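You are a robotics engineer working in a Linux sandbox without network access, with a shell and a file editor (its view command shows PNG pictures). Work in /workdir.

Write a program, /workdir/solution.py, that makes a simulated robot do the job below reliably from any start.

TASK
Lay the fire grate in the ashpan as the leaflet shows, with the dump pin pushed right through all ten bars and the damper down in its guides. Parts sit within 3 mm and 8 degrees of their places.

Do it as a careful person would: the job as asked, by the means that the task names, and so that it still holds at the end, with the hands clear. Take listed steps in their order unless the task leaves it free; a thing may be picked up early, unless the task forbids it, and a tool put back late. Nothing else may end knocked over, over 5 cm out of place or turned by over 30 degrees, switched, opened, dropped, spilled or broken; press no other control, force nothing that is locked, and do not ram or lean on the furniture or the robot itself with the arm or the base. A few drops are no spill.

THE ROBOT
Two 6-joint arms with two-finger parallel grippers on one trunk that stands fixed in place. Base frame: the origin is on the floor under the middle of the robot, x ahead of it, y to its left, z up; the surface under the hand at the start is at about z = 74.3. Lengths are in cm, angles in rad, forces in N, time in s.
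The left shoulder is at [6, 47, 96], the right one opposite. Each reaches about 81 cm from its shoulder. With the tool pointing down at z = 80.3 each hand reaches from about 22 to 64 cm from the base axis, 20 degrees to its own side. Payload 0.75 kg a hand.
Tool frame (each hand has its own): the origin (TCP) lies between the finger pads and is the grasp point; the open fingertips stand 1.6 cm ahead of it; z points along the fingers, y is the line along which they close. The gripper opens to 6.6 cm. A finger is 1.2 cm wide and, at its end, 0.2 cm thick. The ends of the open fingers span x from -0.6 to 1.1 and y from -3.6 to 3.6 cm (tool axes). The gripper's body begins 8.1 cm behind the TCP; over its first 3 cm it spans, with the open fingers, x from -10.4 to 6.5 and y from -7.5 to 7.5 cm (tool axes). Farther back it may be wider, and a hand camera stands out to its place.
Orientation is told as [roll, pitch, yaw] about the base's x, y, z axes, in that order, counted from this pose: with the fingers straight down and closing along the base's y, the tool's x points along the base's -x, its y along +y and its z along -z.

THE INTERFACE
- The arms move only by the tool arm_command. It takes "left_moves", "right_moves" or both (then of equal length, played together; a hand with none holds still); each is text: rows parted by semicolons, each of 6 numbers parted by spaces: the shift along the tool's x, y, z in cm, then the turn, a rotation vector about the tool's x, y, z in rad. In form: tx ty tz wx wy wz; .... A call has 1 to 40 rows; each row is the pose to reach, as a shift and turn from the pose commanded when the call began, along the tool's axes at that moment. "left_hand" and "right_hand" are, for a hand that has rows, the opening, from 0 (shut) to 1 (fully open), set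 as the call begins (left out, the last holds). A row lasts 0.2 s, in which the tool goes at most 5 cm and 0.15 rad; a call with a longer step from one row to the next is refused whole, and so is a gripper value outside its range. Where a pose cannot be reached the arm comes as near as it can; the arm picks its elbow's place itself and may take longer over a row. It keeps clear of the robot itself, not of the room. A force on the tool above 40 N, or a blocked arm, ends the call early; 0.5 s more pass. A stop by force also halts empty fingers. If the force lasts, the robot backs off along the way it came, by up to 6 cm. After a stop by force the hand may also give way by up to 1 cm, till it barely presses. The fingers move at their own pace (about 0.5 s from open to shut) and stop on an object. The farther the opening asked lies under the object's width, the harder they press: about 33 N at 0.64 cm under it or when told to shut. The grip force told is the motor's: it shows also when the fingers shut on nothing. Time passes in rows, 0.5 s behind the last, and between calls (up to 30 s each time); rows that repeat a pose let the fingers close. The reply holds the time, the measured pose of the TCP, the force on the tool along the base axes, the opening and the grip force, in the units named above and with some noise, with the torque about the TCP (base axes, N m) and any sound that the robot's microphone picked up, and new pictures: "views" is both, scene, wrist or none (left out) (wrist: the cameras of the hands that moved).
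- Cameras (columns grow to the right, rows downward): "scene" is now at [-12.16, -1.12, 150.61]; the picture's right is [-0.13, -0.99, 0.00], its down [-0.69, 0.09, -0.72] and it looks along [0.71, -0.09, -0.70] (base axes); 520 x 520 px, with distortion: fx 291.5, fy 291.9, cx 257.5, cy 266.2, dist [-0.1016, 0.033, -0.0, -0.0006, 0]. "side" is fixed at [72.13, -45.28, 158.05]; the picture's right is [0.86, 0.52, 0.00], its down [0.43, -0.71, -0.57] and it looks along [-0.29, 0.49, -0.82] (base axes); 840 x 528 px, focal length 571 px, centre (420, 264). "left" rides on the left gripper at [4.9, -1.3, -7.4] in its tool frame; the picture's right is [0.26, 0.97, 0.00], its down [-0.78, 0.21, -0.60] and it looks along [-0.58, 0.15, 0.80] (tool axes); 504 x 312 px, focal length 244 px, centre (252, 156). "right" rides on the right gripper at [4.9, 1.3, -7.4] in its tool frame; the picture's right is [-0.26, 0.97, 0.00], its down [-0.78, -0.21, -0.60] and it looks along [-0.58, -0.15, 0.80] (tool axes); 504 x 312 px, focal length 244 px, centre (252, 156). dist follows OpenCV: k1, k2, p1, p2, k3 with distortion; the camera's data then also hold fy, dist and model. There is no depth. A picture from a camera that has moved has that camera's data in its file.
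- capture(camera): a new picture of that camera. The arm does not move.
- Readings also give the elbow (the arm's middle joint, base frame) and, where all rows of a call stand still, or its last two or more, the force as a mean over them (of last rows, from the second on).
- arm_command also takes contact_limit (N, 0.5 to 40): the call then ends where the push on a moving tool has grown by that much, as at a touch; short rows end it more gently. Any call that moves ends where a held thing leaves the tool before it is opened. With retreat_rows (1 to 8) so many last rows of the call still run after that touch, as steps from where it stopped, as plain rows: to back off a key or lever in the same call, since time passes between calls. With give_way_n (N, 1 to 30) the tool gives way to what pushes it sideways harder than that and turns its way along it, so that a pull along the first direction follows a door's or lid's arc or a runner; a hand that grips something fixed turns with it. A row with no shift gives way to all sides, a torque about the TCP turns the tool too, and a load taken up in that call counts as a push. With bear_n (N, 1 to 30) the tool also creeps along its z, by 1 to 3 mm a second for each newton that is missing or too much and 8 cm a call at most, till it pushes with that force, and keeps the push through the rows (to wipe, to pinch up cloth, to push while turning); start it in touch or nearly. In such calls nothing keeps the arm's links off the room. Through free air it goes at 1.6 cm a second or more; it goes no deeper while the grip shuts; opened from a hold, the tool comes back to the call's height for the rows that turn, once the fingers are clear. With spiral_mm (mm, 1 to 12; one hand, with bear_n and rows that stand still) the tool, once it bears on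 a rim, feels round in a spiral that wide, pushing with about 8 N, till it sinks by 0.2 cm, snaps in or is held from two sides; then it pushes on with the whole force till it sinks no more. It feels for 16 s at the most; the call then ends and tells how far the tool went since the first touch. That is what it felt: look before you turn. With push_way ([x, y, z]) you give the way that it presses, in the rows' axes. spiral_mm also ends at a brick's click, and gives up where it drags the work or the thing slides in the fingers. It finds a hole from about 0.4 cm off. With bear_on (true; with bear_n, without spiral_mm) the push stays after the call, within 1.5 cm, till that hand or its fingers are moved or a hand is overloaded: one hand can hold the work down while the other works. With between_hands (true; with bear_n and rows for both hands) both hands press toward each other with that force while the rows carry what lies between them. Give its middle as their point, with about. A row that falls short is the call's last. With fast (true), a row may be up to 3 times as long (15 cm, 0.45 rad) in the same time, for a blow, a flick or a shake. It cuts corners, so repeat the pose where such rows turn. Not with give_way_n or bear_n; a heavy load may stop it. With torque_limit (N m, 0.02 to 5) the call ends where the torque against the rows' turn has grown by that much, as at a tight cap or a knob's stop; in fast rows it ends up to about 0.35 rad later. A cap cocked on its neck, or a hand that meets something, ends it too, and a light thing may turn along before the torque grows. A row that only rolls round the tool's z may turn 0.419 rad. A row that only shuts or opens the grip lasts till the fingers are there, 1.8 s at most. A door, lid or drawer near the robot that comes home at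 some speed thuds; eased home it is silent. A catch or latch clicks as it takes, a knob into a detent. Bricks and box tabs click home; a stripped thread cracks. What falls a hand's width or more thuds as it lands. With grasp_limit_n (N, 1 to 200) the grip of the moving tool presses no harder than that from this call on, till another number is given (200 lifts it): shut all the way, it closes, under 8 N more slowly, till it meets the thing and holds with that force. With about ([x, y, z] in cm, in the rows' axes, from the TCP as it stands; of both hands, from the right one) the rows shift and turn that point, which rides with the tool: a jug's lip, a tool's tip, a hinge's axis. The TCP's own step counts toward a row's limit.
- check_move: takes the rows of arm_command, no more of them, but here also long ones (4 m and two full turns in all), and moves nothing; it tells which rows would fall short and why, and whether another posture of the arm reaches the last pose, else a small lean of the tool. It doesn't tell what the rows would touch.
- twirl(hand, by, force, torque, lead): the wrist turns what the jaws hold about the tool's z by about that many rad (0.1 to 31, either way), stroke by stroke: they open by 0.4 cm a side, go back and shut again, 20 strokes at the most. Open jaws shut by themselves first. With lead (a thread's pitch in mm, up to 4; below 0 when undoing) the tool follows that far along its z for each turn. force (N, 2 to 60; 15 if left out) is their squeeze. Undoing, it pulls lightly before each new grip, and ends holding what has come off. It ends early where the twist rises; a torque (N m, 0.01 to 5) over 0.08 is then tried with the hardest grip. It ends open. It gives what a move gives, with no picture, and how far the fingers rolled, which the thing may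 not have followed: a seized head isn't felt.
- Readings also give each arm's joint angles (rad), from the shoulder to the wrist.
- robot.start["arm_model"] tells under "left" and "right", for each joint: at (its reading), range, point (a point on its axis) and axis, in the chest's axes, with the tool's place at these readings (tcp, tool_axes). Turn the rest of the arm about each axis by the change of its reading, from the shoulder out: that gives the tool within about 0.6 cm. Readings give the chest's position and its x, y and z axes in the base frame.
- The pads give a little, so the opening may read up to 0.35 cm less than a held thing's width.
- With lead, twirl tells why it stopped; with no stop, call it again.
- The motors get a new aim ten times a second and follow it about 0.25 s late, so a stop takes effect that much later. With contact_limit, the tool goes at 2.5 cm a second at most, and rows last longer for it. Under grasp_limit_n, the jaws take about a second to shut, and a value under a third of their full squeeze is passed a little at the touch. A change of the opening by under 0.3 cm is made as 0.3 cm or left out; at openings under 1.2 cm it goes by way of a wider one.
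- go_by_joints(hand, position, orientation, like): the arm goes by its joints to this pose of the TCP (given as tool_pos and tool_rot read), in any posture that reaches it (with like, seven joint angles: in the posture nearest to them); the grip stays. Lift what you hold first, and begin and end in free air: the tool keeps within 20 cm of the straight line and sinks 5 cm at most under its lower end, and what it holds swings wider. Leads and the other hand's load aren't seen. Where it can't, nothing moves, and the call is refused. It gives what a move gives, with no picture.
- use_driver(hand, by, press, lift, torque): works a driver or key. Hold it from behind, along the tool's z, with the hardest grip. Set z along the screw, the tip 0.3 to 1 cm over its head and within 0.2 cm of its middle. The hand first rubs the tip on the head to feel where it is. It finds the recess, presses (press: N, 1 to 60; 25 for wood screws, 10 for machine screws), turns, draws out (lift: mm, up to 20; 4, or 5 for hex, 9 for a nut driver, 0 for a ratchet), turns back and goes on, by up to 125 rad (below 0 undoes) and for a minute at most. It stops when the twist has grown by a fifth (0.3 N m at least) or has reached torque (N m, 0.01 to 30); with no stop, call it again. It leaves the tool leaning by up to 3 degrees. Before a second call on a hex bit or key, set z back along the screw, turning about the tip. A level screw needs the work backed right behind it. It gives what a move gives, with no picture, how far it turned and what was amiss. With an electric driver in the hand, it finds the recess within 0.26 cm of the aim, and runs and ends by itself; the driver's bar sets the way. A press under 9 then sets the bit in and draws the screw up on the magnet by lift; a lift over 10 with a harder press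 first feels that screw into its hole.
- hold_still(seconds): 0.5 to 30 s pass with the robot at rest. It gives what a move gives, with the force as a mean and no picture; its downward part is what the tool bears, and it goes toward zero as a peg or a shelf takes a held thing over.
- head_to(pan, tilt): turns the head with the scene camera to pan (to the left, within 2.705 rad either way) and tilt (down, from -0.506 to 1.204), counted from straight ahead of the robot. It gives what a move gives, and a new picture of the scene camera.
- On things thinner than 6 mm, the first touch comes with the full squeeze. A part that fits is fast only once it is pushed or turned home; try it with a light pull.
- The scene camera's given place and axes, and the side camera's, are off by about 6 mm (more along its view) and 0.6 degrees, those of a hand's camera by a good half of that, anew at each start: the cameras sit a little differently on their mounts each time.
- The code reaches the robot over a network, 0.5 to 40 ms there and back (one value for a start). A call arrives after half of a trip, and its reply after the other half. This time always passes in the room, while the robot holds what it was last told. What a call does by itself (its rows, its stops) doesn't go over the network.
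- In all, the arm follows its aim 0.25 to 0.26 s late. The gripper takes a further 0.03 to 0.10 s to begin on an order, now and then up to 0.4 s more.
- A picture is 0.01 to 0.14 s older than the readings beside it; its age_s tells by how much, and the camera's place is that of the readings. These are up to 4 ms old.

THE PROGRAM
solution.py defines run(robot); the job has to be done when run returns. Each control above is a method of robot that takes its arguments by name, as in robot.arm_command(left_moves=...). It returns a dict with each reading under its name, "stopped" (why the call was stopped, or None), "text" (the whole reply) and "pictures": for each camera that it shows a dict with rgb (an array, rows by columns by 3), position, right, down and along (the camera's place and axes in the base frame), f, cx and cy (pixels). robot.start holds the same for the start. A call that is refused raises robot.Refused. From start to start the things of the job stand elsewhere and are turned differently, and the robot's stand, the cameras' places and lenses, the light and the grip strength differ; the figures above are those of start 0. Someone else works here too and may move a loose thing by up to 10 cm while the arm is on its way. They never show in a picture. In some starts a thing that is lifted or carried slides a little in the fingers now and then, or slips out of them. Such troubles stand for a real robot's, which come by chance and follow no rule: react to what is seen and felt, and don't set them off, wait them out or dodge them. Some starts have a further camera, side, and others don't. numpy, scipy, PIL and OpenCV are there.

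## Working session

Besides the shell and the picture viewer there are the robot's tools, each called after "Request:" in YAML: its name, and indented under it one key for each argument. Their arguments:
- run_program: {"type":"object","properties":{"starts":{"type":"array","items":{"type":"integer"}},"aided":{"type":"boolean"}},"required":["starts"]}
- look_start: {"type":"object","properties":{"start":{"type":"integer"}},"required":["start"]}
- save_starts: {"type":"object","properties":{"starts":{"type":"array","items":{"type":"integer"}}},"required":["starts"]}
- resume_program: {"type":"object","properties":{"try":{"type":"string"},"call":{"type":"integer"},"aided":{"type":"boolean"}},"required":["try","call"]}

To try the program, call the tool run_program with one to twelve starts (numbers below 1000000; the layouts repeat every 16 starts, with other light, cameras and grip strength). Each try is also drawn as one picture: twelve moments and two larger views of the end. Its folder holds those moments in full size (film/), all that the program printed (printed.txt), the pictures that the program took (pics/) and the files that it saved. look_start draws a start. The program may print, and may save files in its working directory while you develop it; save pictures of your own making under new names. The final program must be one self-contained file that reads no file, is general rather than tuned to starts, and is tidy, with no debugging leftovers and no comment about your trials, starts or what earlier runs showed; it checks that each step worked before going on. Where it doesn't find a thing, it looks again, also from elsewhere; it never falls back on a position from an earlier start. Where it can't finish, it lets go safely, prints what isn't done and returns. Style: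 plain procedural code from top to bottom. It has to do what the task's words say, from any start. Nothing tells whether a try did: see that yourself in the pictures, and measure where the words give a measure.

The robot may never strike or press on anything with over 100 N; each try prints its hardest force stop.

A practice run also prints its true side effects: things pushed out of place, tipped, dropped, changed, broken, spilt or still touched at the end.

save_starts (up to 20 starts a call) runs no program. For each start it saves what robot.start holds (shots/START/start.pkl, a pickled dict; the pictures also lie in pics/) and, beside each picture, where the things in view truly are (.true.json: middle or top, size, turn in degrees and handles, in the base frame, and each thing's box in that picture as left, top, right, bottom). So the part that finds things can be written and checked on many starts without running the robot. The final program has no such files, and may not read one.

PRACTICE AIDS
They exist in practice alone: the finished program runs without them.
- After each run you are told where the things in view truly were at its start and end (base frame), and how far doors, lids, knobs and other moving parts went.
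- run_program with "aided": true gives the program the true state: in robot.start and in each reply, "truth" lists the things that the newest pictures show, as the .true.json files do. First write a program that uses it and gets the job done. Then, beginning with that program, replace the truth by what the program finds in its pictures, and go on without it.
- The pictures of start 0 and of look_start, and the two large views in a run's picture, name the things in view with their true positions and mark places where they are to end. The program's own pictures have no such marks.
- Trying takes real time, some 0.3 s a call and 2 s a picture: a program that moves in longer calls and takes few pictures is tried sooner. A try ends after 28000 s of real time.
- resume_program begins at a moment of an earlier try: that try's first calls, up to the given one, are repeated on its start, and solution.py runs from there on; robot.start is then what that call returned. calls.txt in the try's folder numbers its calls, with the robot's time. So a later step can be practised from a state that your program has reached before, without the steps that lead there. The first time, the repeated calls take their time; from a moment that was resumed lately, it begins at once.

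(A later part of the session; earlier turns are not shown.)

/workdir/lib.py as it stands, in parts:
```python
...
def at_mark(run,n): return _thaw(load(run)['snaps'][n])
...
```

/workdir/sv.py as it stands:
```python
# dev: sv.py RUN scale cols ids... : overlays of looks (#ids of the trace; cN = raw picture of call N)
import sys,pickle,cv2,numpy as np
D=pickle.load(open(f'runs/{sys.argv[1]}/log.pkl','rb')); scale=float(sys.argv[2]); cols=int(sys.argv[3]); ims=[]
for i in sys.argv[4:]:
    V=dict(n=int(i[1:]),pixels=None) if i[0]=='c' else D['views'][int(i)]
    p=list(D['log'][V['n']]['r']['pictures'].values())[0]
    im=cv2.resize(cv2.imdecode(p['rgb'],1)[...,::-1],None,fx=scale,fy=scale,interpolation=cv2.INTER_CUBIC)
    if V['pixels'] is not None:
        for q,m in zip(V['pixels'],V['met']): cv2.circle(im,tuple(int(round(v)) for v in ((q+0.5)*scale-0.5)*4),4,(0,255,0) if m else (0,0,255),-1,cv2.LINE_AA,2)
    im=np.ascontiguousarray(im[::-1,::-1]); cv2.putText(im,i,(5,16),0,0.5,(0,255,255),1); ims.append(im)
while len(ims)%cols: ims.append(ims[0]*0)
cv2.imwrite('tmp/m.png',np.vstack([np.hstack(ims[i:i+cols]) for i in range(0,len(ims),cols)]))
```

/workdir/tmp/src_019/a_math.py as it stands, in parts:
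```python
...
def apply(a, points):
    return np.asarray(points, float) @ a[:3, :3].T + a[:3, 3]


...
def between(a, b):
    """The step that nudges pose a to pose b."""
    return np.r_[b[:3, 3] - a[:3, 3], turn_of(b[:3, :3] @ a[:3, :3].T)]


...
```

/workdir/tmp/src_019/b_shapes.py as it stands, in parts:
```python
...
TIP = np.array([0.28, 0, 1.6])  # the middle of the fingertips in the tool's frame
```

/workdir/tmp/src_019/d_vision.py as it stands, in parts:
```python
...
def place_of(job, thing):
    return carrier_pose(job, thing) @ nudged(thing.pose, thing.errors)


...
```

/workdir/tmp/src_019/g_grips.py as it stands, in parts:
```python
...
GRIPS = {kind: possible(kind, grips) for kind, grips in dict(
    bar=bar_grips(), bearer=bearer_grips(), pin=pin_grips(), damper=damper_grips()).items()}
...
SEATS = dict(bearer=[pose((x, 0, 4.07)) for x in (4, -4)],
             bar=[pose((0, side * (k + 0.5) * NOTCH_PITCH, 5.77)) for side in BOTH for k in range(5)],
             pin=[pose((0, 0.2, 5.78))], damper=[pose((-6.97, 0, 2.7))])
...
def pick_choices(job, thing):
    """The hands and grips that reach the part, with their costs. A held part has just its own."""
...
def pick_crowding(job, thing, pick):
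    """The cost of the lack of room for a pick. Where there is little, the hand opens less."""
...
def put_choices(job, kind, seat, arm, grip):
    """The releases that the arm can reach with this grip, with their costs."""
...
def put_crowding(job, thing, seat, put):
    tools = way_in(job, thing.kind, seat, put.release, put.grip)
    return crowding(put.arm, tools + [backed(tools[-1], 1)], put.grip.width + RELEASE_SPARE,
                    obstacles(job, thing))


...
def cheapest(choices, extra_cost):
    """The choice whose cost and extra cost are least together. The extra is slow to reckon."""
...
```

View /workdir/tmp/m1.png

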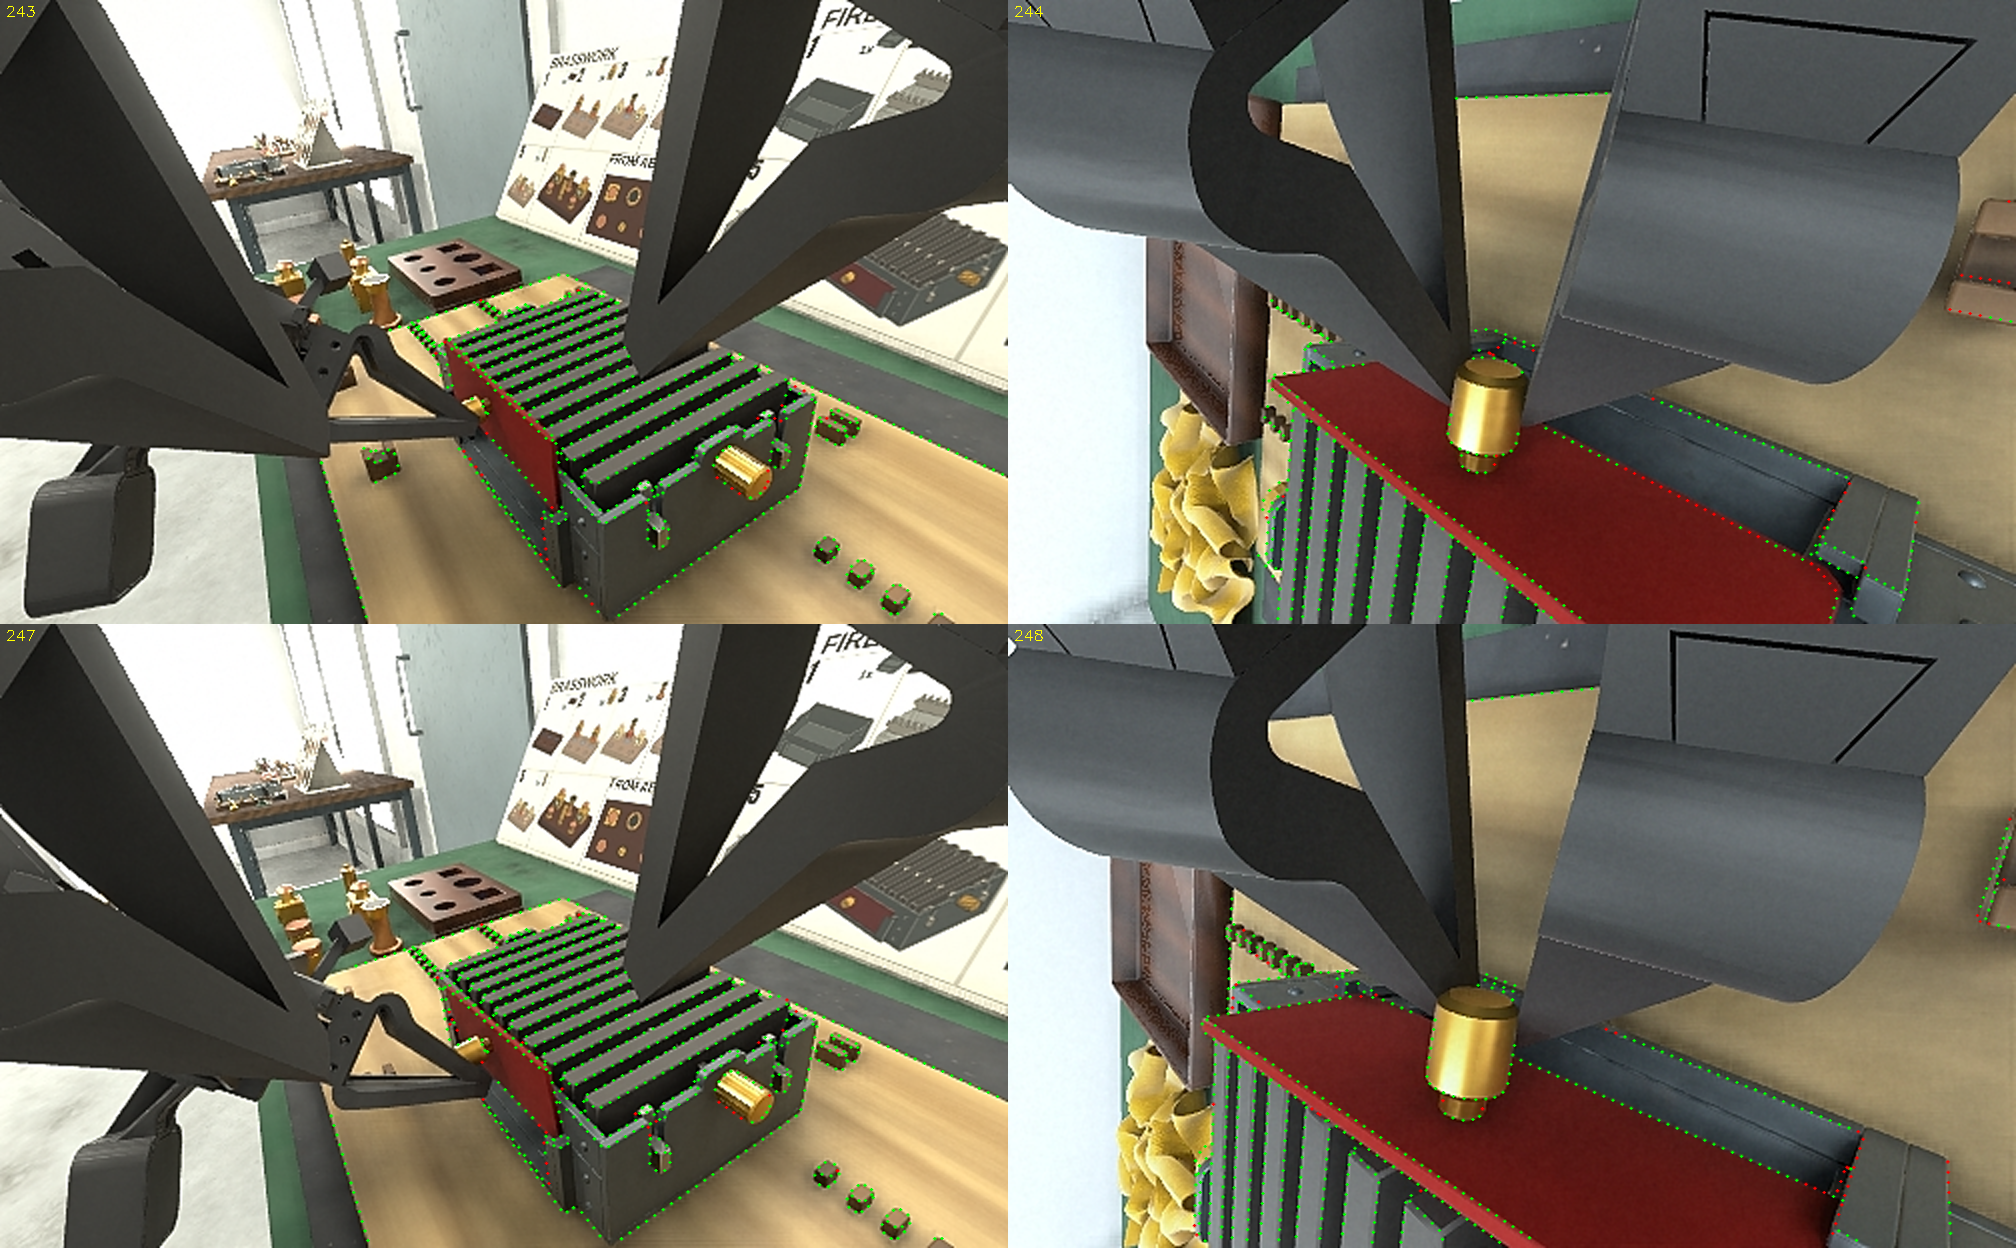

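View /workdir/tmp/m2.png

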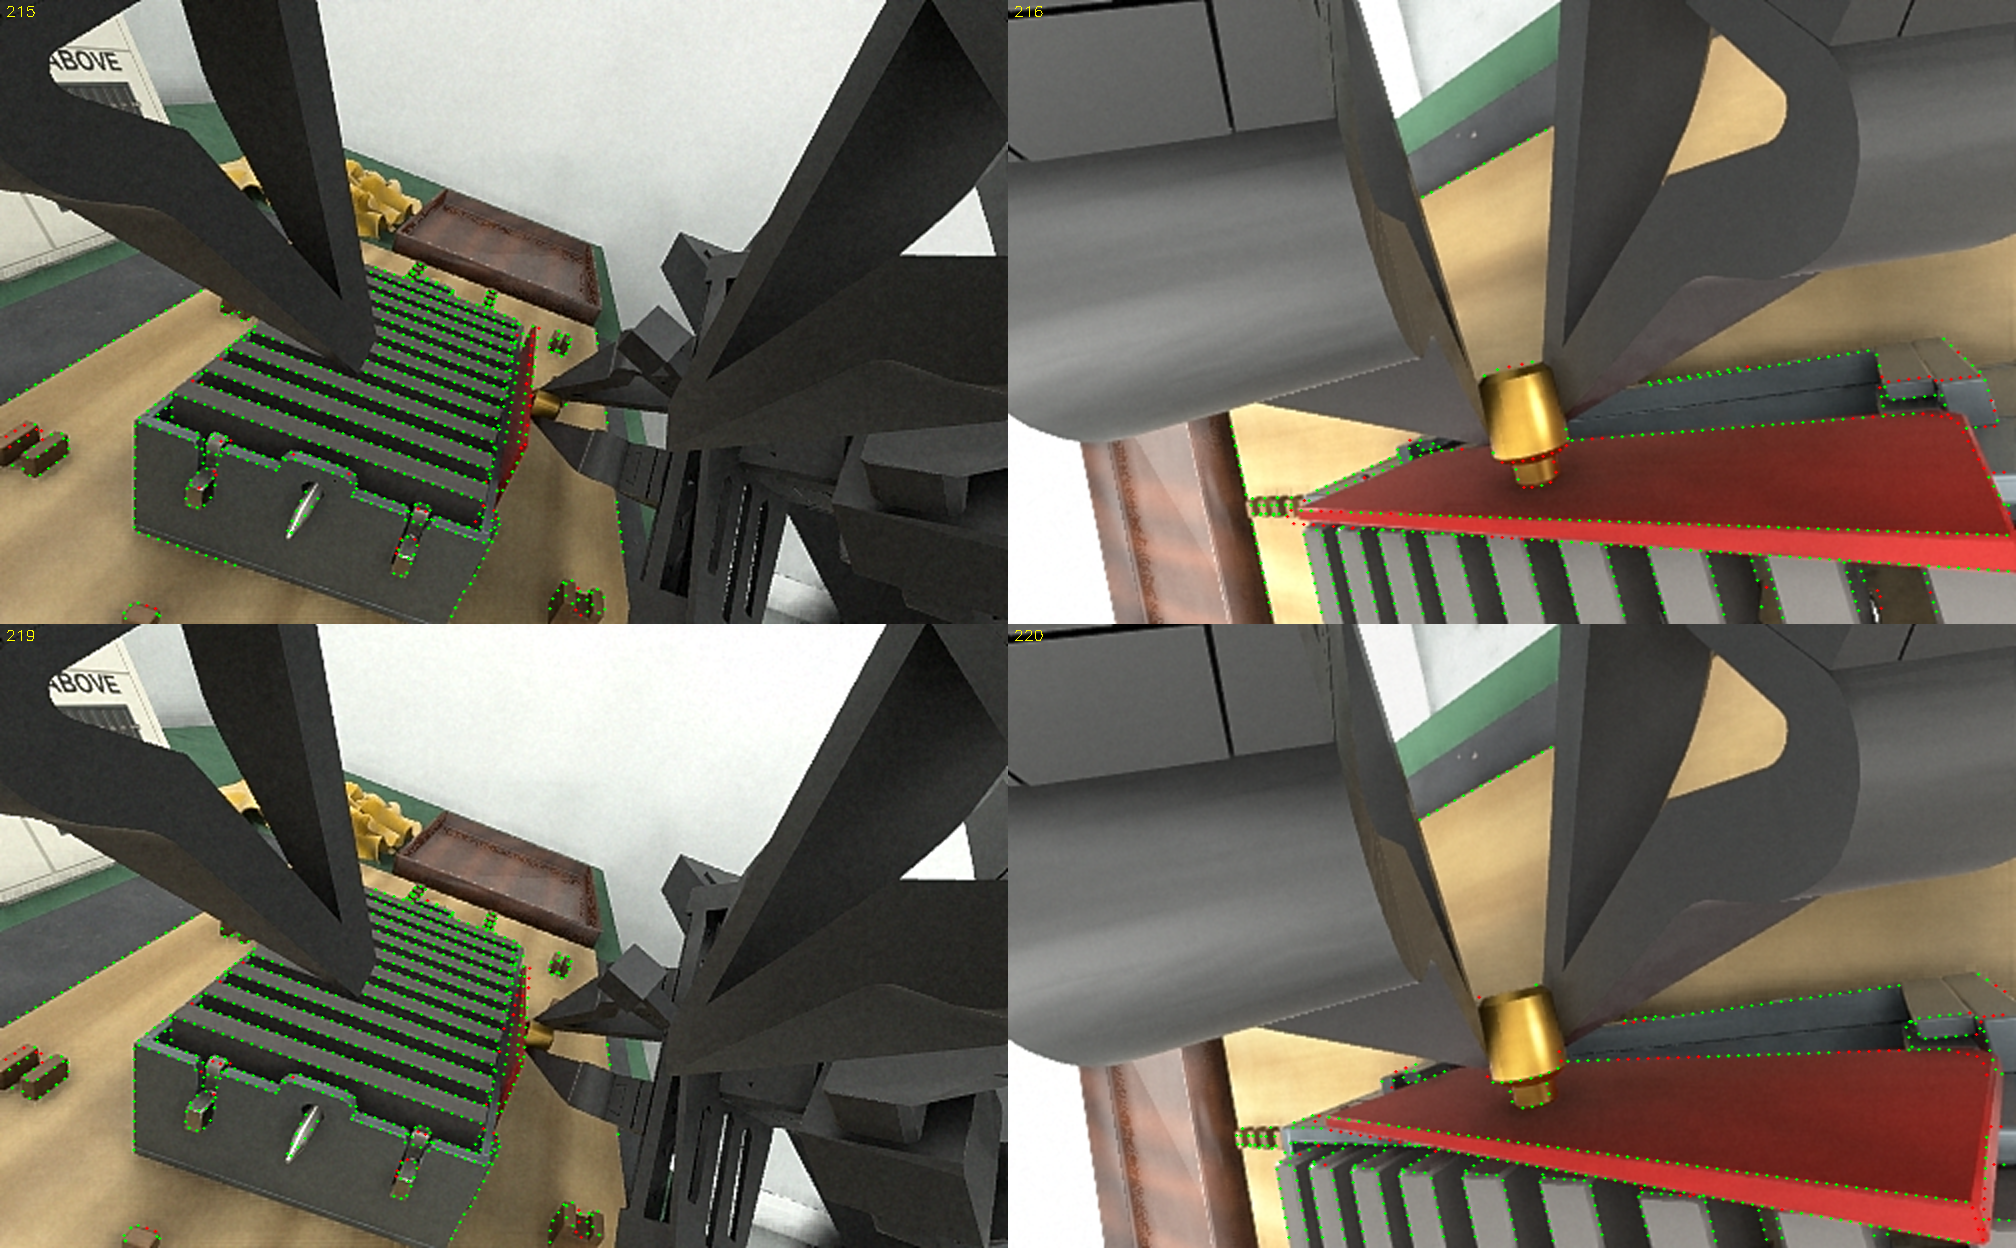

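```bash
cd /workdir; grep "MARK" runs/020_start4/trace.txt | tail -12; grep MARK runs/020_start2/trace.txt | tail -5; cat > v1.py <<'E'
from lib import *
run,n=sys.argv[1],int(sys.argv[2]); job=at_mark(run,n); thing=job.things[int(sys.argv[3])]; seat=SEATS[thing.kind][0]
print(between(np.eye(4),place_of(job,thing)), thing.lost, thing.on and thing.on.name)
picks=pick_choices(job,thing); print(len(picks),'picks')
ok=[p for p in picks if pick_crowding(job,thing,p)<np.inf]; print(len(ok),'uncrowded')
for p in sorted(ok,key=lambda p:p.cost+p.crowding)[:40]: print(p.arm.name,round(p.cost,1),round(p.crowding,1),'w',p.grip.width,'head',p.grip.tool[:3,2],'close',p.grip.tool[:3,1],'tip',apply(p.grip.tool,TIP), len(put_choices(job,thing.kind,seat,p.arm,p.grip)))
puts=[cheapest(put_choices(job,thing.kind,seat,arm,grip),lambda put:put_crowding(job,thing,seat,put)) for arm,grip in product(job.arms,GRIPS[thing.kind])]
puts=[p for p in puts if p]; print(len(puts),'puts')
for p in sorted(puts,key=lambda p:p.cost)[:70]: print(p.arm.name,round(p.cost,1),'w',p.grip.width,'head',p.grip.tool[:3,2],'close',p.grip.tool[:3,1],'tip',apply(p.grip.tool,TIP),p.release[2,3])
E
n=$(grep "MARK stock" runs/020_start4/trace.txt | tail -1 | cut -d' ' -f1); python v1.py 020_start4 $n 14
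```

```text
536 MARK damper 14 lifted cpu 228
572 MARK search damper 14 cpu 238
590 MARK stock cpu 264
606 MARK stock cpu 266
609 MARK stock cpu 269
616 MARK search damper 14 cpu 272
627 MARK stock cpu 293
638 MARK search damper 14 cpu 295
654 MARK stock cpu 319
654 MARK search damper 14 cpu 324
670 MARK stock cpu 349
671 MARK end cpu 353
552 MARK search damper 14 cpu 306
571 MARK stock cpu 332
571 MARK search damper 14 cpu 342
590 MARK stock cpu 368
591 MARK end cpu 378
[ 0.002 15.072  0.932  1.221  1.204 -1.219] False None
170 picks
66 uncrowded
left 0.6 0.0 w 1.4 head [0.707 0.354 0.612] close [ 0.     0.866 -0.5  ] tip [-1.4    0.35   1.206] 0
left 0.6 0.0 w 1.4 head [0.707 0.183 0.683] close [ 0.     0.966 -0.259] tip [-1.4    0.181  1.276] 0
left 0.6 0.0 w 1.4 head [0.707 0.    0.707] close [ 0.  1. -0.] tip [-1.4  0.   1.3] 0
left 0.6 0.0 w 1.4 head [ 0.707 -0.183  0.683] close [0.    0.966 0.259] tip [-1.4   -0.181  1.276] 0
left 0.8 0.0 w 1.4 head [0.848 0.375 0.375] close [ 0.     0.707 -0.707] tip [-1.4    0.495  1.095] 0
left 0.8 0.0 w 1.4 head [0.848 0.265 0.459] close [ 0.     0.866 -0.5  ] tip [-1.4    0.35   1.206] 0
left 0.8 0.0 w 1.4 head [0.848 0.137 0.512] close [ 0.     0.966 -0.259] tip [-1.4    0.181  1.276] 0
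left 0.5 0.4 w 1.4 head [0.5   0.    0.866] close [ 0.  1. -0.] tip [-1.4  0.   1.3] 0
left 0.8 0.0 w 1.4 head [0.848 0.    0.53 ] close [ 0.  1. -0.] tip [-1.4  0.   1.3] 0
left 0.9 0.0 w 1.4 head [ 0.848 -0.137  0.512] close [0.    0.966 0.259] tip [-1.4   -0.181  1.276] 0
left 0.9 0.0 w 1.4 head [0.848 0.512 0.137] close [ 0.     0.259 -0.966] tip [-1.4    0.676  0.781] 0
left 0.8 0.1 w 1.4 head [ 0.848  0.53  -0.   ] close [ 0. -0. -1.] tip [-1.4  0.7  0.6] 0
left 0.9 0.0 w 1.4 head [0.848 0.459 0.265] close [ 0.     0.5   -0.866] tip [-1.4    0.606  0.95 ] 0
left 0.6 0.4 w 1.4 head [0.5   0.612 0.612] close [ 0.     0.707 -0.707] tip [-1.4    0.495  1.095] 0
left 0.9 0.1 w 1.4 head [ 0.848  0.53  -0.   ] close [0. 0. 1.] tip [-1.4  0.7  0.6] 0
left 0.6 0.5 w 1.4 head [ 0.707  0.707 -0.   ] close [0. 0. 1.] tip [-1.4  0.7  0.6] 0
left 1.1 0.0 w 1.4 head [0.848 0.375 0.375] close [ 0.    -0.707  0.707] tip [-1.4    0.495  1.095] 0
left 1.1 0.0 w 1.4 head [0.707 0.5   0.5  ] close [ 0.     0.707 -0.707] tip [-1.4    0.495  1.095] 0
left 0.5 0.7 w 1.4 head [0.5   0.433 0.75 ] close [ 0.     0.866 -0.5  ] tip [-1.4    0.35   1.206] 0
left 0.9 0.3 w 1.4 head [0.848 0.265 0.459] close [ 0.    -0.866  0.5  ] tip [-1.4    0.35   1.206] 0
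left 1.2 0.0 w 1.4 head [0.848 0.512 0.137] close [ 0.    -0.259  0.966] tip [-1.4    0.676  0.781] 0
left 0.5 0.8 w 1.4 head [ 0.5    0.866 -0.   ] close [ 0. -0. -1.] tip [-1.4  0.7  0.6] 0
left 1.3 0.0 w 1.4 head [0.707 0.683 0.183] close [ 0.     0.259 -0.966] tip [-1.4    0.676  0.781] 0
left 0.7 0.8 w 1.4 head [ 0.707  0.707 -0.   ] close [ 0. -0. -1.] tip [-1.4  0.7  0.6] 0
left 1.2 0.3 w 1.4 head [0.707 0.683 0.183] close [ 0.    -0.259  0.966] tip [-1.4    0.676  0.781] 0
left 0.8 0.7 w 1.4 head [ 0.848 -0.137  0.512] close [ 0.    -0.966 -0.259] tip [-1.4   -0.181  1.276] 0
left 0.9 0.7 w 1.4 head [0.848 0.    0.53 ] close [ 0. -1.  0.] tip [-1.4  0.   1.3] 0
left 0.9 0.7 w 1.4 head [0.848 0.137 0.512] close [ 0.    -0.966  0.259] tip [-1.4    0.181  1.276] 0
left 0.5 1.2 w 1.4 head [ 0.5   -0.224  0.837] close [0.    0.966 0.259] tip [-1.4   -0.181  1.276] 0
left 1.8 0.0 w 1.4 head [1. 0. 0.] close [0.    0.707 0.707] tip [-0.9  0.   0.6] 0
left 1.8 0.0 w 1.4 head [1. 0. 0.] close [0.    0.866 0.5  ] tip [-0.9  0.   0.6] 0
left 0.5 1.3 w 1.4 head [0.5   0.224 0.837] close [ 0.     0.966 -0.259] tip [-1.4    0.181  1.276] 0
left 1.8 0.0 w 1.4 head [1. 0. 0.] close [0.    0.966 0.259] tip [-0.9  0.   0.6] 0
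left 1.8 0.0 w 1.4 head [1. 0. 0.] close [ 0.    -0.866  0.5  ] tip [-0.9  0.   0.6] 0
left 1.8 0.0 w 1.4 head [1. 0. 0.] close [ 0.    -0.966  0.259] tip [-0.9  0.   0.6] 0
left 1.8 0.0 w 1.4 head [1. 0. 0.] close [ 0.  1. -0.] tip [-0.9  0.   0.6] 0
left 1.8 0.0 w 1.4 head [1. 0. 0.] close [ 0. -1.  0.] tip [-0.9  0.   0.6] 0
left 1.8 0.0 w 1.4 head [1. 0. 0.] close [ 0.     0.966 -0.259] tip [-0.9  0.   0.6] 0
left 1.8 0.0 w 1.4 head [1. 0. 0.] close [ 0.     0.707 -0.707] tip [-0.9  0.   0.6] 0
left 1.8 0.0 w 1.4 head [1. 0. 0.] close [ 0.     0.866 -0.5  ] tip [-0.9  0.   0.6] 0
55 puts
left 0.0 w 1.4 head [ 0.259  0.    -0.966] close [ 0. -1.  0.] tip [-1.4  0.  -0.1] 0.1
left 0.0 w 1.4 head [ 0.259  0.    -0.966] close [0. 1. 0.] tip [-1.4  0.  -0.1] 0.1
left 0.0 w 1.4 head [ 0.259 -0.25  -0.933] close [ 0.    -0.966  0.259] tip [-1.4   -0.181 -0.076] 0.1
left 0.0 w 1.4 head [ 0.259 -0.25  -0.933] close [ 0.     0.966 -0.259] tip [-1.4   -0.181 -0.076] 0.1
left 0.0 w 1.4 head [ 0.5    0.    -0.866] close [ 0. -1.  0.] tip [-1.4  0.  -0.1] 0.1
left 0.0 w 1.4 head [ 0.5    0.    -0.866] close [0. 1. 0.] tip [-1.4  0.  -0.1] 0.1
right 0.0 w 1.4 head [ 0.259  0.483 -0.837] close [ 0.    -0.866 -0.5  ] tip [-1.4    0.35  -0.006] 0.1
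right 0.0 w 1.4 head [ 0.259  0.483 -0.837] close [0.    0.866 0.5  ] tip [-1.4    0.35  -0.006] 0.1
right 0.0 w 1.4 head [ 0.5    0.224 -0.837] close [ 0.    -0.966 -0.259] tip [-1.4    0.181 -0.076] 0.1
right 0.0 w 1.4 head [ 0.5    0.224 -0.837] close [0.    0.966 0.259] tip [-1.4    0.181 -0.076] 0.1
left 0.0 w 1.4 head [ 0.5    0.224 -0.837] close [ 0.    -0.966 -0.259] tip [-1.4    0.181 -0.076] 0.1
left 0.0 w 1.4 head [ 0.5    0.224 -0.837] close [0.    0.966 0.259] tip [-1.4    0.181 -0.076] 0.1
left 0.0 w 1.4 head [ 0.5   -0.224 -0.837] close [ 0.    -0.966  0.259] tip [-1.4   -0.181 -0.076] 0.1
left 0.0 w 1.4 head [ 0.5   -0.224 -0.837] close [ 0.     0.966 -0.259] tip [-1.4   -0.181 -0.076] 0.1
left 0.1 w 1.4 head [ 0.259 -0.483 -0.837] close [ 0.     0.866 -0.5  ] tip [-1.4   -0.35  -0.006] 0.1
left 0.1 w 1.4 head [ 0.707  0.    -0.707] close [ 0. -1.  0.] tip [-1.4  0.  -0.1] 0.1
left 0.1 w 1.4 head [ 0.707  0.    -0.707] close [0. 1. 0.] tip [-1.4  0.  -0.1] 0.1
right 0.1 w 1.4 head [ 0.707  0.183 -0.683] close [ 0.    -0.966 -0.259] tip [-1.4    0.181 -0.076] 0.1
right 0.1 w 1.4 head [ 0.707  0.183 -0.683] close [0.    0.966 0.259] tip [-1.4    0.181 -0.076] 0.1
left 0.1 w 1.4 head [ 0.707  0.183 -0.683] close [ 0.    -0.966 -0.259] tip [-1.4    0.181 -0.076] 0.1
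left 0.1 w 1.4 head [ 0.707  0.183 -0.683] close [0.    0.966 0.259] tip [-1.4    0.181 -0.076] 0.1
left 0.1 w 1.4 head [ 0.707 -0.183 -0.683] close [ 0.    -0.966  0.259] tip [-1.4   -0.181 -0.076] 0.1
left 0.1 w 1.4 head [ 0.707 -0.183 -0.683] close [ 0.     0.966 -0.259] tip [-1.4   -0.181 -0.076] 0.1
left 0.1 w 1.4 head [ 0.707  0.354 -0.612] close [ 0.    -0.866 -0.5  ] tip [-1.4    0.35  -0.006] 0.1
left 0.1 w 1.4 head [ 0.707  0.354 -0.612] close [0.    0.866 0.5  ] tip [-1.4    0.35  -0.006] 0.1
right 0.1 w 1.4 head [ 0.707  0.354 -0.612] close [0.    0.866 0.5  ] tip [-1.4    0.35  -0.006] 0.1
left 0.1 w 1.4 head [ 0.259 -0.483 -0.837] close [ 0.    -0.866  0.5  ] tip [-1.4   -0.35  -0.006] 0.1
right 0.1 w 1.4 head [ 0.707  0.354 -0.612] close [ 0.    -0.866 -0.5  ] tip [-1.4    0.35  -0.006] 0.1
left 0.1 w 1.4 head [ 0.848  0.    -0.53 ] close [ 0. -1.  0.] tip [-1.4  0.  -0.1] 0.1
left 0.1 w 1.4 head [ 0.848  0.    -0.53 ] close [0. 1. 0.] tip [-1.4  0.  -0.1] 0.1
right 0.1 w 1.4 head [ 0.848  0.137 -0.512] close [ 0.    -0.966 -0.259] tip [-1.4    0.181 -0.076] 0.1
right 0.1 w 1.4 head [ 0.848  0.137 -0.512] close [0.    0.966 0.259] tip [-1.4    0.181 -0.076] 0.1
left 0.1 w 1.4 head [ 0.848  0.137 -0.512] close [ 0.    -0.966 -0.259] tip [-1.4    0.181 -0.076] 0.1
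left 0.1 w 1.4 head [ 0.848  0.137 -0.512] close [0.    0.966 0.259] tip [-1.4    0.181 -0.076] 0.1
left 0.1 w 1.4 head [ 0.848 -0.137 -0.512] close [ 0.    -0.966  0.259] tip [-1.4   -0.181 -0.076] 0.1
left 0.1 w 1.4 head [ 0.848 -0.137 -0.512] close [ 0.     0.966 -0.259] tip [-1.4   -0.181 -0.076] 0.1
left 0.3 w 1.4 head [ 0.707 -0.354 -0.612] close [ 0.    -0.866  0.5  ] tip [-1.4   -0.35  -0.006] 0.1
right 0.4 w 1.4 head [ 0.848  0.    -0.53 ] close [0. 1. 0.] tip [-1.4  0.  -0.1] 0.1
right 0.5 w 1.4 head [ 0.5    0.433 -0.75 ] close [ 0.    -0.866 -0.5  ] tip [-1.4    0.35  -0.006] 0.1
right 0.5 w 1.4 head [ 0.5    0.433 -0.75 ] close [0.    0.866 0.5  ] tip [-1.4    0.35  -0.006] 0.1
left 0.5 w 1.4 head [ 0.    -0.259 -0.966] close [ 0.    -0.966  0.259] tip [-1.4   -0.181 -0.076] 2.4
right 0.6 w 1.4 head [ 0.848  0.    -0.53 ] close [ 0. -1.  0.] tip [-1.4  0.  -0.1] 0.1
left 0.6 w 1.4 head [ 0.259 -0.683 -0.683] close [ 0.     0.707 -0.707] tip [-1.4   -0.495  0.105] 2.4
left 0.9 w 1.4 head [ 0.259 -0.683 -0.683] close [ 0.    -0.707  0.707] tip [-1.4   -0.495  0.105] 2.4
right 0.9 w 1.4 head [ 0.707  0.5   -0.5  ] close [ 0.    -0.707 -0.707] tip [-1.4    0.495  0.105] 2.4
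right 1.0 w 1.4 head [ 0.259  0.683 -0.683] close [0.    0.707 0.707] tip [-1.4    0.495  0.105] 2.4
right 1.0 w 1.4 head [ 0.707  0.    -0.707] close [0. 1. 0.] tip [-1.4  0.  -0.1] 0.1
right 1.0 w 1.4 head [ 0.707  0.    -0.707] close [ 0. -1.  0.] tip [-1.4  0.  -0.1] 0.1
right 1.4 w 1.4 head [ 0.259  0.25  -0.933] close [ 0.    -0.966 -0.259] tip [-1.4    0.181 -0.076] 0.1
right 1.5 w 1.4 head [ 0.259  0.25  -0.933] close [0.    0.966 0.259] tip [-1.4    0.181 -0.076] 0.1
left 1.7 w 1.4 head [ 0.  0. -1.] close [ 0. -1.  0.] tip [-1.4  0.  -0.1] 0.1
left 1.9 w 1.4 head [ 0.259  0.25  -0.933] close [ 0.    -0.966 -0.259] tip [-1.4    0.181 -0.076] 0.1
left 2.0 w 1.4 head [ 0.707  0.5   -0.5  ] close [ 0.    -0.707 -0.707] tip [-1.4    0.495  0.105] 2.4
left 2.3 w 1.4 head [ 0.5    0.433 -0.75 ] close [ 0.    -0.866 -0.5  ] tip [-1.4    0.35  -0.006] 0.1
left 2.5 w 1.4 head [ 0.259  0.25  -0.933] close [0.    0.966 0.259] tip [-1.4    0.181 -0.076] 0.1
```

```bash
cd /workdir; for r in 020_start1 020_start2; do grep -n "MARK search b" runs/$r/trace.txt | cut -d: -f1 | while read n; do echo "== $r"; sed -n "$((n-16)),$((n-1))p" runs/$r/trace.txt | grep -v "park/go_to" | cut -c1-200; done; done; n=$(grep "MARK stock" runs/020_start2/trace.txt | tail -1 | cut -d' ' -f1); python v1.py 020_start2 $n 14 | head -12
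```

```text
== 020_start1
220 r lower_in/steer/settle 1 tip [-2.05 -7.53  7.58] miss [0.13 0.07 0.11] [ -1  -6   7   0 -12  -1] o 0.82 t 395.8 
222 lr lower_in/holding/spot LOOK 221 #108  [-0.  0. -0.] [-0.03 -0.01  0.  ] 0:91/276 1:90/142 2:72/134 3:83/132 4:96/131 5:86/123 6:90/90 7:75/120 13:76/21
222       held bar 7 at [-0.141 -7.493  7.497 -0.01   0.003  0.009] change [ 0.011  0.003  0.023 -0.005 -0.001  0.   ] 
223 r lower_in/steer/glide 3 tip [-2.13 -7.44  6.16] miss [ 0.21 -0.03  0.24] [ -1   4 -16  -5  13   4] o 0.82 t 398.1 
225 lr lower_in/holding/spot LOOK 224 #110  [ 0.  0. -0.] [0.03 0.   0.  ] 0:92/312 1:89/128 2:64/133 3:84/136 4:96/131 5:86/124 6:95/88 7:97/126 13:76/21
225       held bar 7 at [-0.177 -7.384  6.058  0.006  0.008  0.009] change [ 0.011 -0.003  0.023 -0.003  0.005  0.002] 
226 r lay/lower_in/let_go open 1.57 -> 1.49 force 0.0
227 r lower_in/let_go/glide 5 tip [-1.98 -7.36  9.01] miss [-0.09  0.06  0.15] [  2 -13  19   0 -16   0] o 1.62 t 403.2 
229 lr lay/lower_in/spot LOOK 228 #112  [-0.  0. -0.] [0.01 0.   0.  ] 0:90/331 1:90/154 2:72/136 3:86/131 4:99/124 5:90/116 6:98/89 7:83/143 13:76/21
229 MARK stock cpu 103
231 l grasp/travel/go_to 20 tip [-2.38 12.92  4.13] miss [ 0.37 -0.09  0.09] [ -2   7 -16  -6   8  -4] o 1.58 t 418.4 
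232 l lay/grasp/spot LOOK 232 #114  [-0.04 -0.04 -0.06] 0:71/92 1:92/25 2:64/122 !8:49/75 9:90/92 10:94/71 11:100/71 12:100/45
232 l lay/grasp/spot LOOK 232 #115  [-0.04 -0.04 -0.06] 0:70/92 1:92/25 2:63/123 8:51/76 9:90/92 10:94/72 11:100/71 12:100/45
233 l lay/grasp/fail open 1.6 -> 1.58 force 0.0
234 l grasp/fail/glide 6 tip [-3.4  12.91  6.93] miss [-0.05  0.   -0.07] [ 1  1  1 -1  0  9] o 1.58 t 422.7 
== 020_start2
69       held bearer 1 at [ 4.041 -0.05   4.409  0.008  0.002 -0.001] change [ 0.024 -0.001 -0.004 -0.    -0.01   0.002] truth-est [-0.04  0.05 -0.01]
70 r lay/lower_in/let_go open 1.32 -> 1.29 force 0.0
71 r lower_in/let_go/glide 5 tip [ 4.11 -0.9   6.79] miss [-0.01 -0.03 -0.05] [ 1  3 -6 -4  7 -3] o 1.29 t 172.4 
73 lr lay/lower_in/spot LOOK 72 #46  [-0.01 -0.    0.01] [-0.01  0.   -0.01] 0:83/451 1:77/262 2:88/124 5:97/36 6:100/33 7:92/28 8:93/45 9:73/60 10:91/23 13:100/24
73 MARK stock cpu 50
75 l grasp/travel/go_to 13 tip [10.96 15.09  5.36] miss [-0.    0.07  0.05] [ 0 -3  5 -6 -1  4] o 4.71 t 182.8 
76 l lay/grasp/spot LOOK 76 #48  [ 0.04 -0.03  0.02] 2:63/361
77 l lay/grasp/glide 4 tip [11.59 15.2   3.84] miss [ 0.17 -0.04  0.21] [-1 -2 -1 -3 -5  0] o 4.71 t 184.9 
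78 l lay/grasp/spot LOOK 78 #49  [ 0.   -0.   -0.04] 2:69/308
79 l lay/grasp/glide 3 tip [12.5  15.21  2.88] miss [-0.04 -0.05 -0.04] [ 1  4 -8  3  8  5] o 4.71 t 186.8 
80 l assemble/lay/grasp open 0 -> 4.1 force 29.8
81 EVENT arm_command stopped in row 5 (left hand): the held thing left the tool; the commanded pose is now the measured one None
81 l lay/lift/glide 7 tip [13.01 15.03  6.11] miss [-0.23  0.18  1.03] [  0 -19  -4  15  31 -28] o 0.0 t 190.0 ('STOP', [])
83 l take_stock/free_arm/glide 10 tip [12.89 15.02 10.34] miss [0.11 0.   0.77] [  0 -14   5  -4  -4  -1] o 0.0 t 193.8 
== 020_start2
246 r lower_in/steer/glide 3 tip [ 0.02 -7.49  6.18] miss [0.1  0.02 0.13] [ 2 -3  0 -7 -3 -1] o 0.84 t 479.7 
248 lr lower_in/holding/spot LOOK 247 #119  [-0.  0.  0.] [ 0.02  0.01 -0.01] 0:88/314 1:83/149 2:73/86 3:84/142 4:98/127 5:68/120 6:95/86 7:96/109 13:86/22
248       held bar 7 at [-0.057 -7.456  6.15   0.004  0.008 -0.002] change [-0.002 -0.003  0.015 -0.002  0.001  0.   ] truth-est [ 0.06 -0.04  0.05]
249 r lay/lower_in/let_go open 1.59 -> 1.56 force 0.1
250 r lower_in/let_go/glide 6 tip [ 0.13 -7.41  9.25] miss [-0.07  0.1  -0.01] [-1  0  0  7 -1 -7] o 1.63 t 484.9 
252 lr lay/lower_in/spot LOOK 251 #121  [-0.  0.  0.] [ 0.03 -0.01 -0.02] 0:90/334 1:84/202 2:76/73 3:87/147 4:93/122 5:97/68 6:97/86 7:94/120 13:86/22
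252 MARK stock cpu 134
255 l grasp/travel/go_to 21 tip [-3.5  12.83  4.08] miss [-0.   -0.03 -0.07] [ 0  4 -7  6  6 -7] o 1.6 t 500.6 
256 l lay/grasp/spot LOOK 256 #123  [-0.01  0.   -0.04] 0:84/77 2:55/69 8:69/42 9:87/71 10:94/59 11:98/71 12:100/51
257 l lay/grasp/glide 4 tip [-2.75 12.83  2.63] miss [ 0.03 -0.02  0.03] [ 0 -1  2 -4 -4  4] o 1.6 t 502.7 
258 l lay/grasp/spot LOOK 258 #124  [ 0.01  0.02 -0.03] 0:97/45 !8:48/82 9:72/65 10:95/69 11:98/53 12:100/42
258 l lay/grasp/spot LOOK 258 #125  [ 0.01  0.02 -0.03] 0:97/43 8:59/72 9:70/65 10:95/69 11:98/54 12:100/42
258       moved bar 8 to [-0.066 12.888  1.164  0.     0.001 -0.002] truth-est [ 0.07 -0.09  0.04]
259 l lay/grasp/fail open 1.6 -> 1.6 force 0.1
260 l grasp/fail/glide 7 tip [-4.17 12.8   5.29] miss [-0.01 -0.01 -0.05] [-1  0  0  3 -2 -7] o 1.6 t 507.4 
== 020_start2
269 l take_stock/search/views_round LOOK 269 #129  [-0.    0.01  0.01] 0:94/164 1:87/39 2:74/105 3:77/36 4:85/20 9:78/65 10:88/61 11:88/53 12:100/43 13:84/45
271 l look_at/travel/go_to 23 tip [-6.   11.43  9.55] miss [ 0.    0.16 -0.2 ] [-2 -2 10  1 -9  1] o 6.57 t 540.8 
272 l take_stock/search/views_round LOOK 272 #130  [-0.03  0.01  0.  ] 0:85/190 1:89/47 2:73/146 9:76/69 10:96/63 11:89/49 12:100/47
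274 l look_at/travel/go_to 22 tip [ 2.06 18.48  9.41] miss [-0.01  0.03 -0.05] [-2 -2  6  4 -6 -5] o 6.57 t 547.8 
275 l take_stock/search/views_round LOOK 275 #131  [ 0.02  0.03 -0.  ] 0:79/149 1:76/39 2:69/66 3:91/67 4:100/45 5:100/42 6:100/41 7:75/40 9:94/78 10:90/94 11:71/28 13:80/52 14:70/40
276 l look_at/travel/go_to 11 tip [-4.03 17.46  9.52] miss [ 0.04 -0.1  -0.16] [ 2  7 -6 -3  1 -2] o 6.57 t 551.4 
277 l take_stock/search/views_round LOOK 277 #132  [-0.01 -0.01 -0.01] 0:81/141 1:77/66 2:84/57 3:78/56 4:97/37 5:94/36 6:94/34 7:90/32 9:87/73 10:80/67 11:77/48 12:60/30 13:90/42
277 MARK stock cpu 164
278 l grasp/travel/go_to 14 tip [-2.56 15.63  4.  ] miss [0.05 0.08 0.03] [ 0  0  0 -6  4  4] o 2.28 t 573.7 
279 l lay/grasp/spot LOOK 279 #133  [ 0.02  0.01 -0.02] 0:82/62 2:51/35 8:76/39 9:58/55 10:77/71 11:93/76 12:100/64
280 l lay/grasp/glide 4 tip [-1.75 15.6   2.61] miss [0.03 0.11 0.03] [-1  0 -1  1  5 -4] o 2.28 t 575.8 
281 l lay/grasp/spot LOOK 281 #134  [ 0.02  0.   -0.02] 0:100/25 2:62/24 8:73/41 !9:48/94 10:80/82 11:97/79 12:97/49
281 l lay/grasp/spot LOOK 281 #135  [ 0.02  0.   -0.02] 0:100/25 2:58/24 8:73/41 9:52/94 10:77/83 11:98/79 12:97/49
281       moved bar 9 to [ 0.058 15.74   1.167 -0.001  0.002 -0.005] truth-est [-0.06 -0.04  0.03]
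282 l lay/grasp/fail open 2.3 -> 2.28 force 0.0
283 l grasp/fail/glide 7 tip [-3.14 15.72  5.35] miss [-0.05 -0.13 -0.13] [ 1  3 -1  3 -5 -3] o 2.28 t 580.5 
== 020_start2
317       held bar 8 at [-0.009  0.79   7.516 -0.036  0.185  3.131] change [ 0.005 -0.005 -0.014  0.    -0.001  0.001] truth-est [ 0.01  0.11 -0.02]
318 l lower_in/steer/glide 3 tip [-2.03  0.91  6.26] miss [ 0.04 -0.05  0.27] [-1 -5  2  2 -3  2] o 0.84 t 668.1 
320 rl lower_in/holding/spot LOOK 319 #150  [-0.   -0.01  0.01] [0.01 0.   0.  ] 0:85/415 1:86/50 2:69/218 3:71/111 4:87/116 5:99/114 6:98/127 7:86/115 8:80/108 9:100/38 10:95/42 11:96/29
320       held bar 8 at [-0.034  0.851  6.046  0.014  0.191  3.134] change [ 0.005  0.     0.002 -0.     0.007  0.   ] truth-est [ 0.03  0.05 -0.05]
321 l lay/lower_in/let_go open 1.59 -> 1.6 force 0.1
322 l lower_in/let_go/glide 6 tip [-3.3   0.85  9.59] miss [-0.15  0.32 -0.75] [ 0  4 15 -1 -5  3] o 1.63 t 672.7 
324 rl lay/lower_in/spot LOOK 323 #152  [ 0. -0.  0.] [0.   0.04 0.01] 0:90/425 1:85/81 2:75/185 3:92/91 4:87/110 5:99/102 6:98/112 7:89/124 8:88/112 9:100/54 10:98/53 11:97/43 12:96/31
324 MARK stock cpu 204
325 l grasp/travel/go_to 11 tip [-2.17 18.59  4.24] miss [ 0.13 -0.02 -0.01] [ 1  5 -9 -7  8  5] o 2.32 t 682.1 
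326 l lay/grasp/spot LOOK 326 #154  [ 0.02  0.02 -0.05] 0:100/27 9:52/61 !10:48/75 11:73/75 12:86/66
326 l lay/grasp/spot LOOK 326 #155  [ 0.02  0.02 -0.05] 0:100/27 9:54/61 10:60/73 11:72/75 12:86/66
327 l lay/grasp/glide 4 tip [-1.38 18.52  2.79] miss [-0.12  0.06 -0.05] [ 0 -3  8  0 -6 -4] o 2.32 t 684.6 
328 l lay/grasp/spot LOOK 328 #156  [-0.02 -0.   -0.02] 0:100/28 9:50/52 !10:40/87 11:77/84 12:81/91
328 l lay/grasp/spot LOOK 328 #157  [-0.02 -0.   -0.02] 0:100/28 9:58/43 !10:48/89 11:77/84 12:82/92
329 l lay/grasp/fail open 2.3 -> 2.32 force 0.0
330 l grasp/fail/glide 7 tip [-2.39 18.49  5.5 ] miss [ 0.01 -0.06  0.1 ] [ 0 -2 -1  1  1  5] o 2.32 t 689.4 
[-8.65  -2.602  0.479  0.289  1.473 -0.265] False None
263 picks
38 uncrowded
right 0.5 0.1 w 1.4 head [0.707 0.5   0.5  ] close [ 0.    -0.707  0.707] tip [-1.4    0.495  1.095] 0
left 0.6 0.0 w 1.4 head [0.707 0.    0.707] close [ 0.  1. -0.] tip [-1.4  0.   1.3] 0
left 0.6 0.0 w 1.4 head [0.707 0.183 0.683] close [ 0.     0.966 -0.259] tip [-1.4    0.181  1.276] 0
right 0.7 0.0 w 1.4 head [0.707 0.183 0.683] close [ 0.     0.966 -0.259] tip [-1.4    0.181  1.276] 0
right 0.7 0.0 w 1.4 head [0.707 0.    0.707] close [ 0.  1. -0.] tip [-1.4  0.   1.3] 0
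right 0.7 0.0 w 1.4 head [0.707 0.354 0.612] close [ 0.     0.866 -0.5  ] tip [-1.4    0.35   1.206] 0
right 0.7 0.0 w 1.4 head [0.707 0.5   0.5  ] close [ 0.     0.707 -0.707] tip [-1.4    0.495  1.095] 0
right 0.8 0.0 w 1.4 head [0.848 0.    0.53 ] close [ 0. -1.  0.] tip [-1.4  0.   1.3] 0
right 0.8 0.0 w 1.4 head [0.848 0.137 0.512] close [ 0.    -0.966  0.259] tip [-1.4    0.181  1.276] 0Exception ignored on flushing sys.stdout:
BrokenPipeError: [Errno 32] Broken pipe
```

```bash
cd /workdir; python sv.py 020_start2 2 2 124 134 156 49; cp tmp/m.png tmp/m1.png; python sv.py 020_start1 2 1 114; cp tmp/m.png tmp/m2.png
```

```text
(no output)
```

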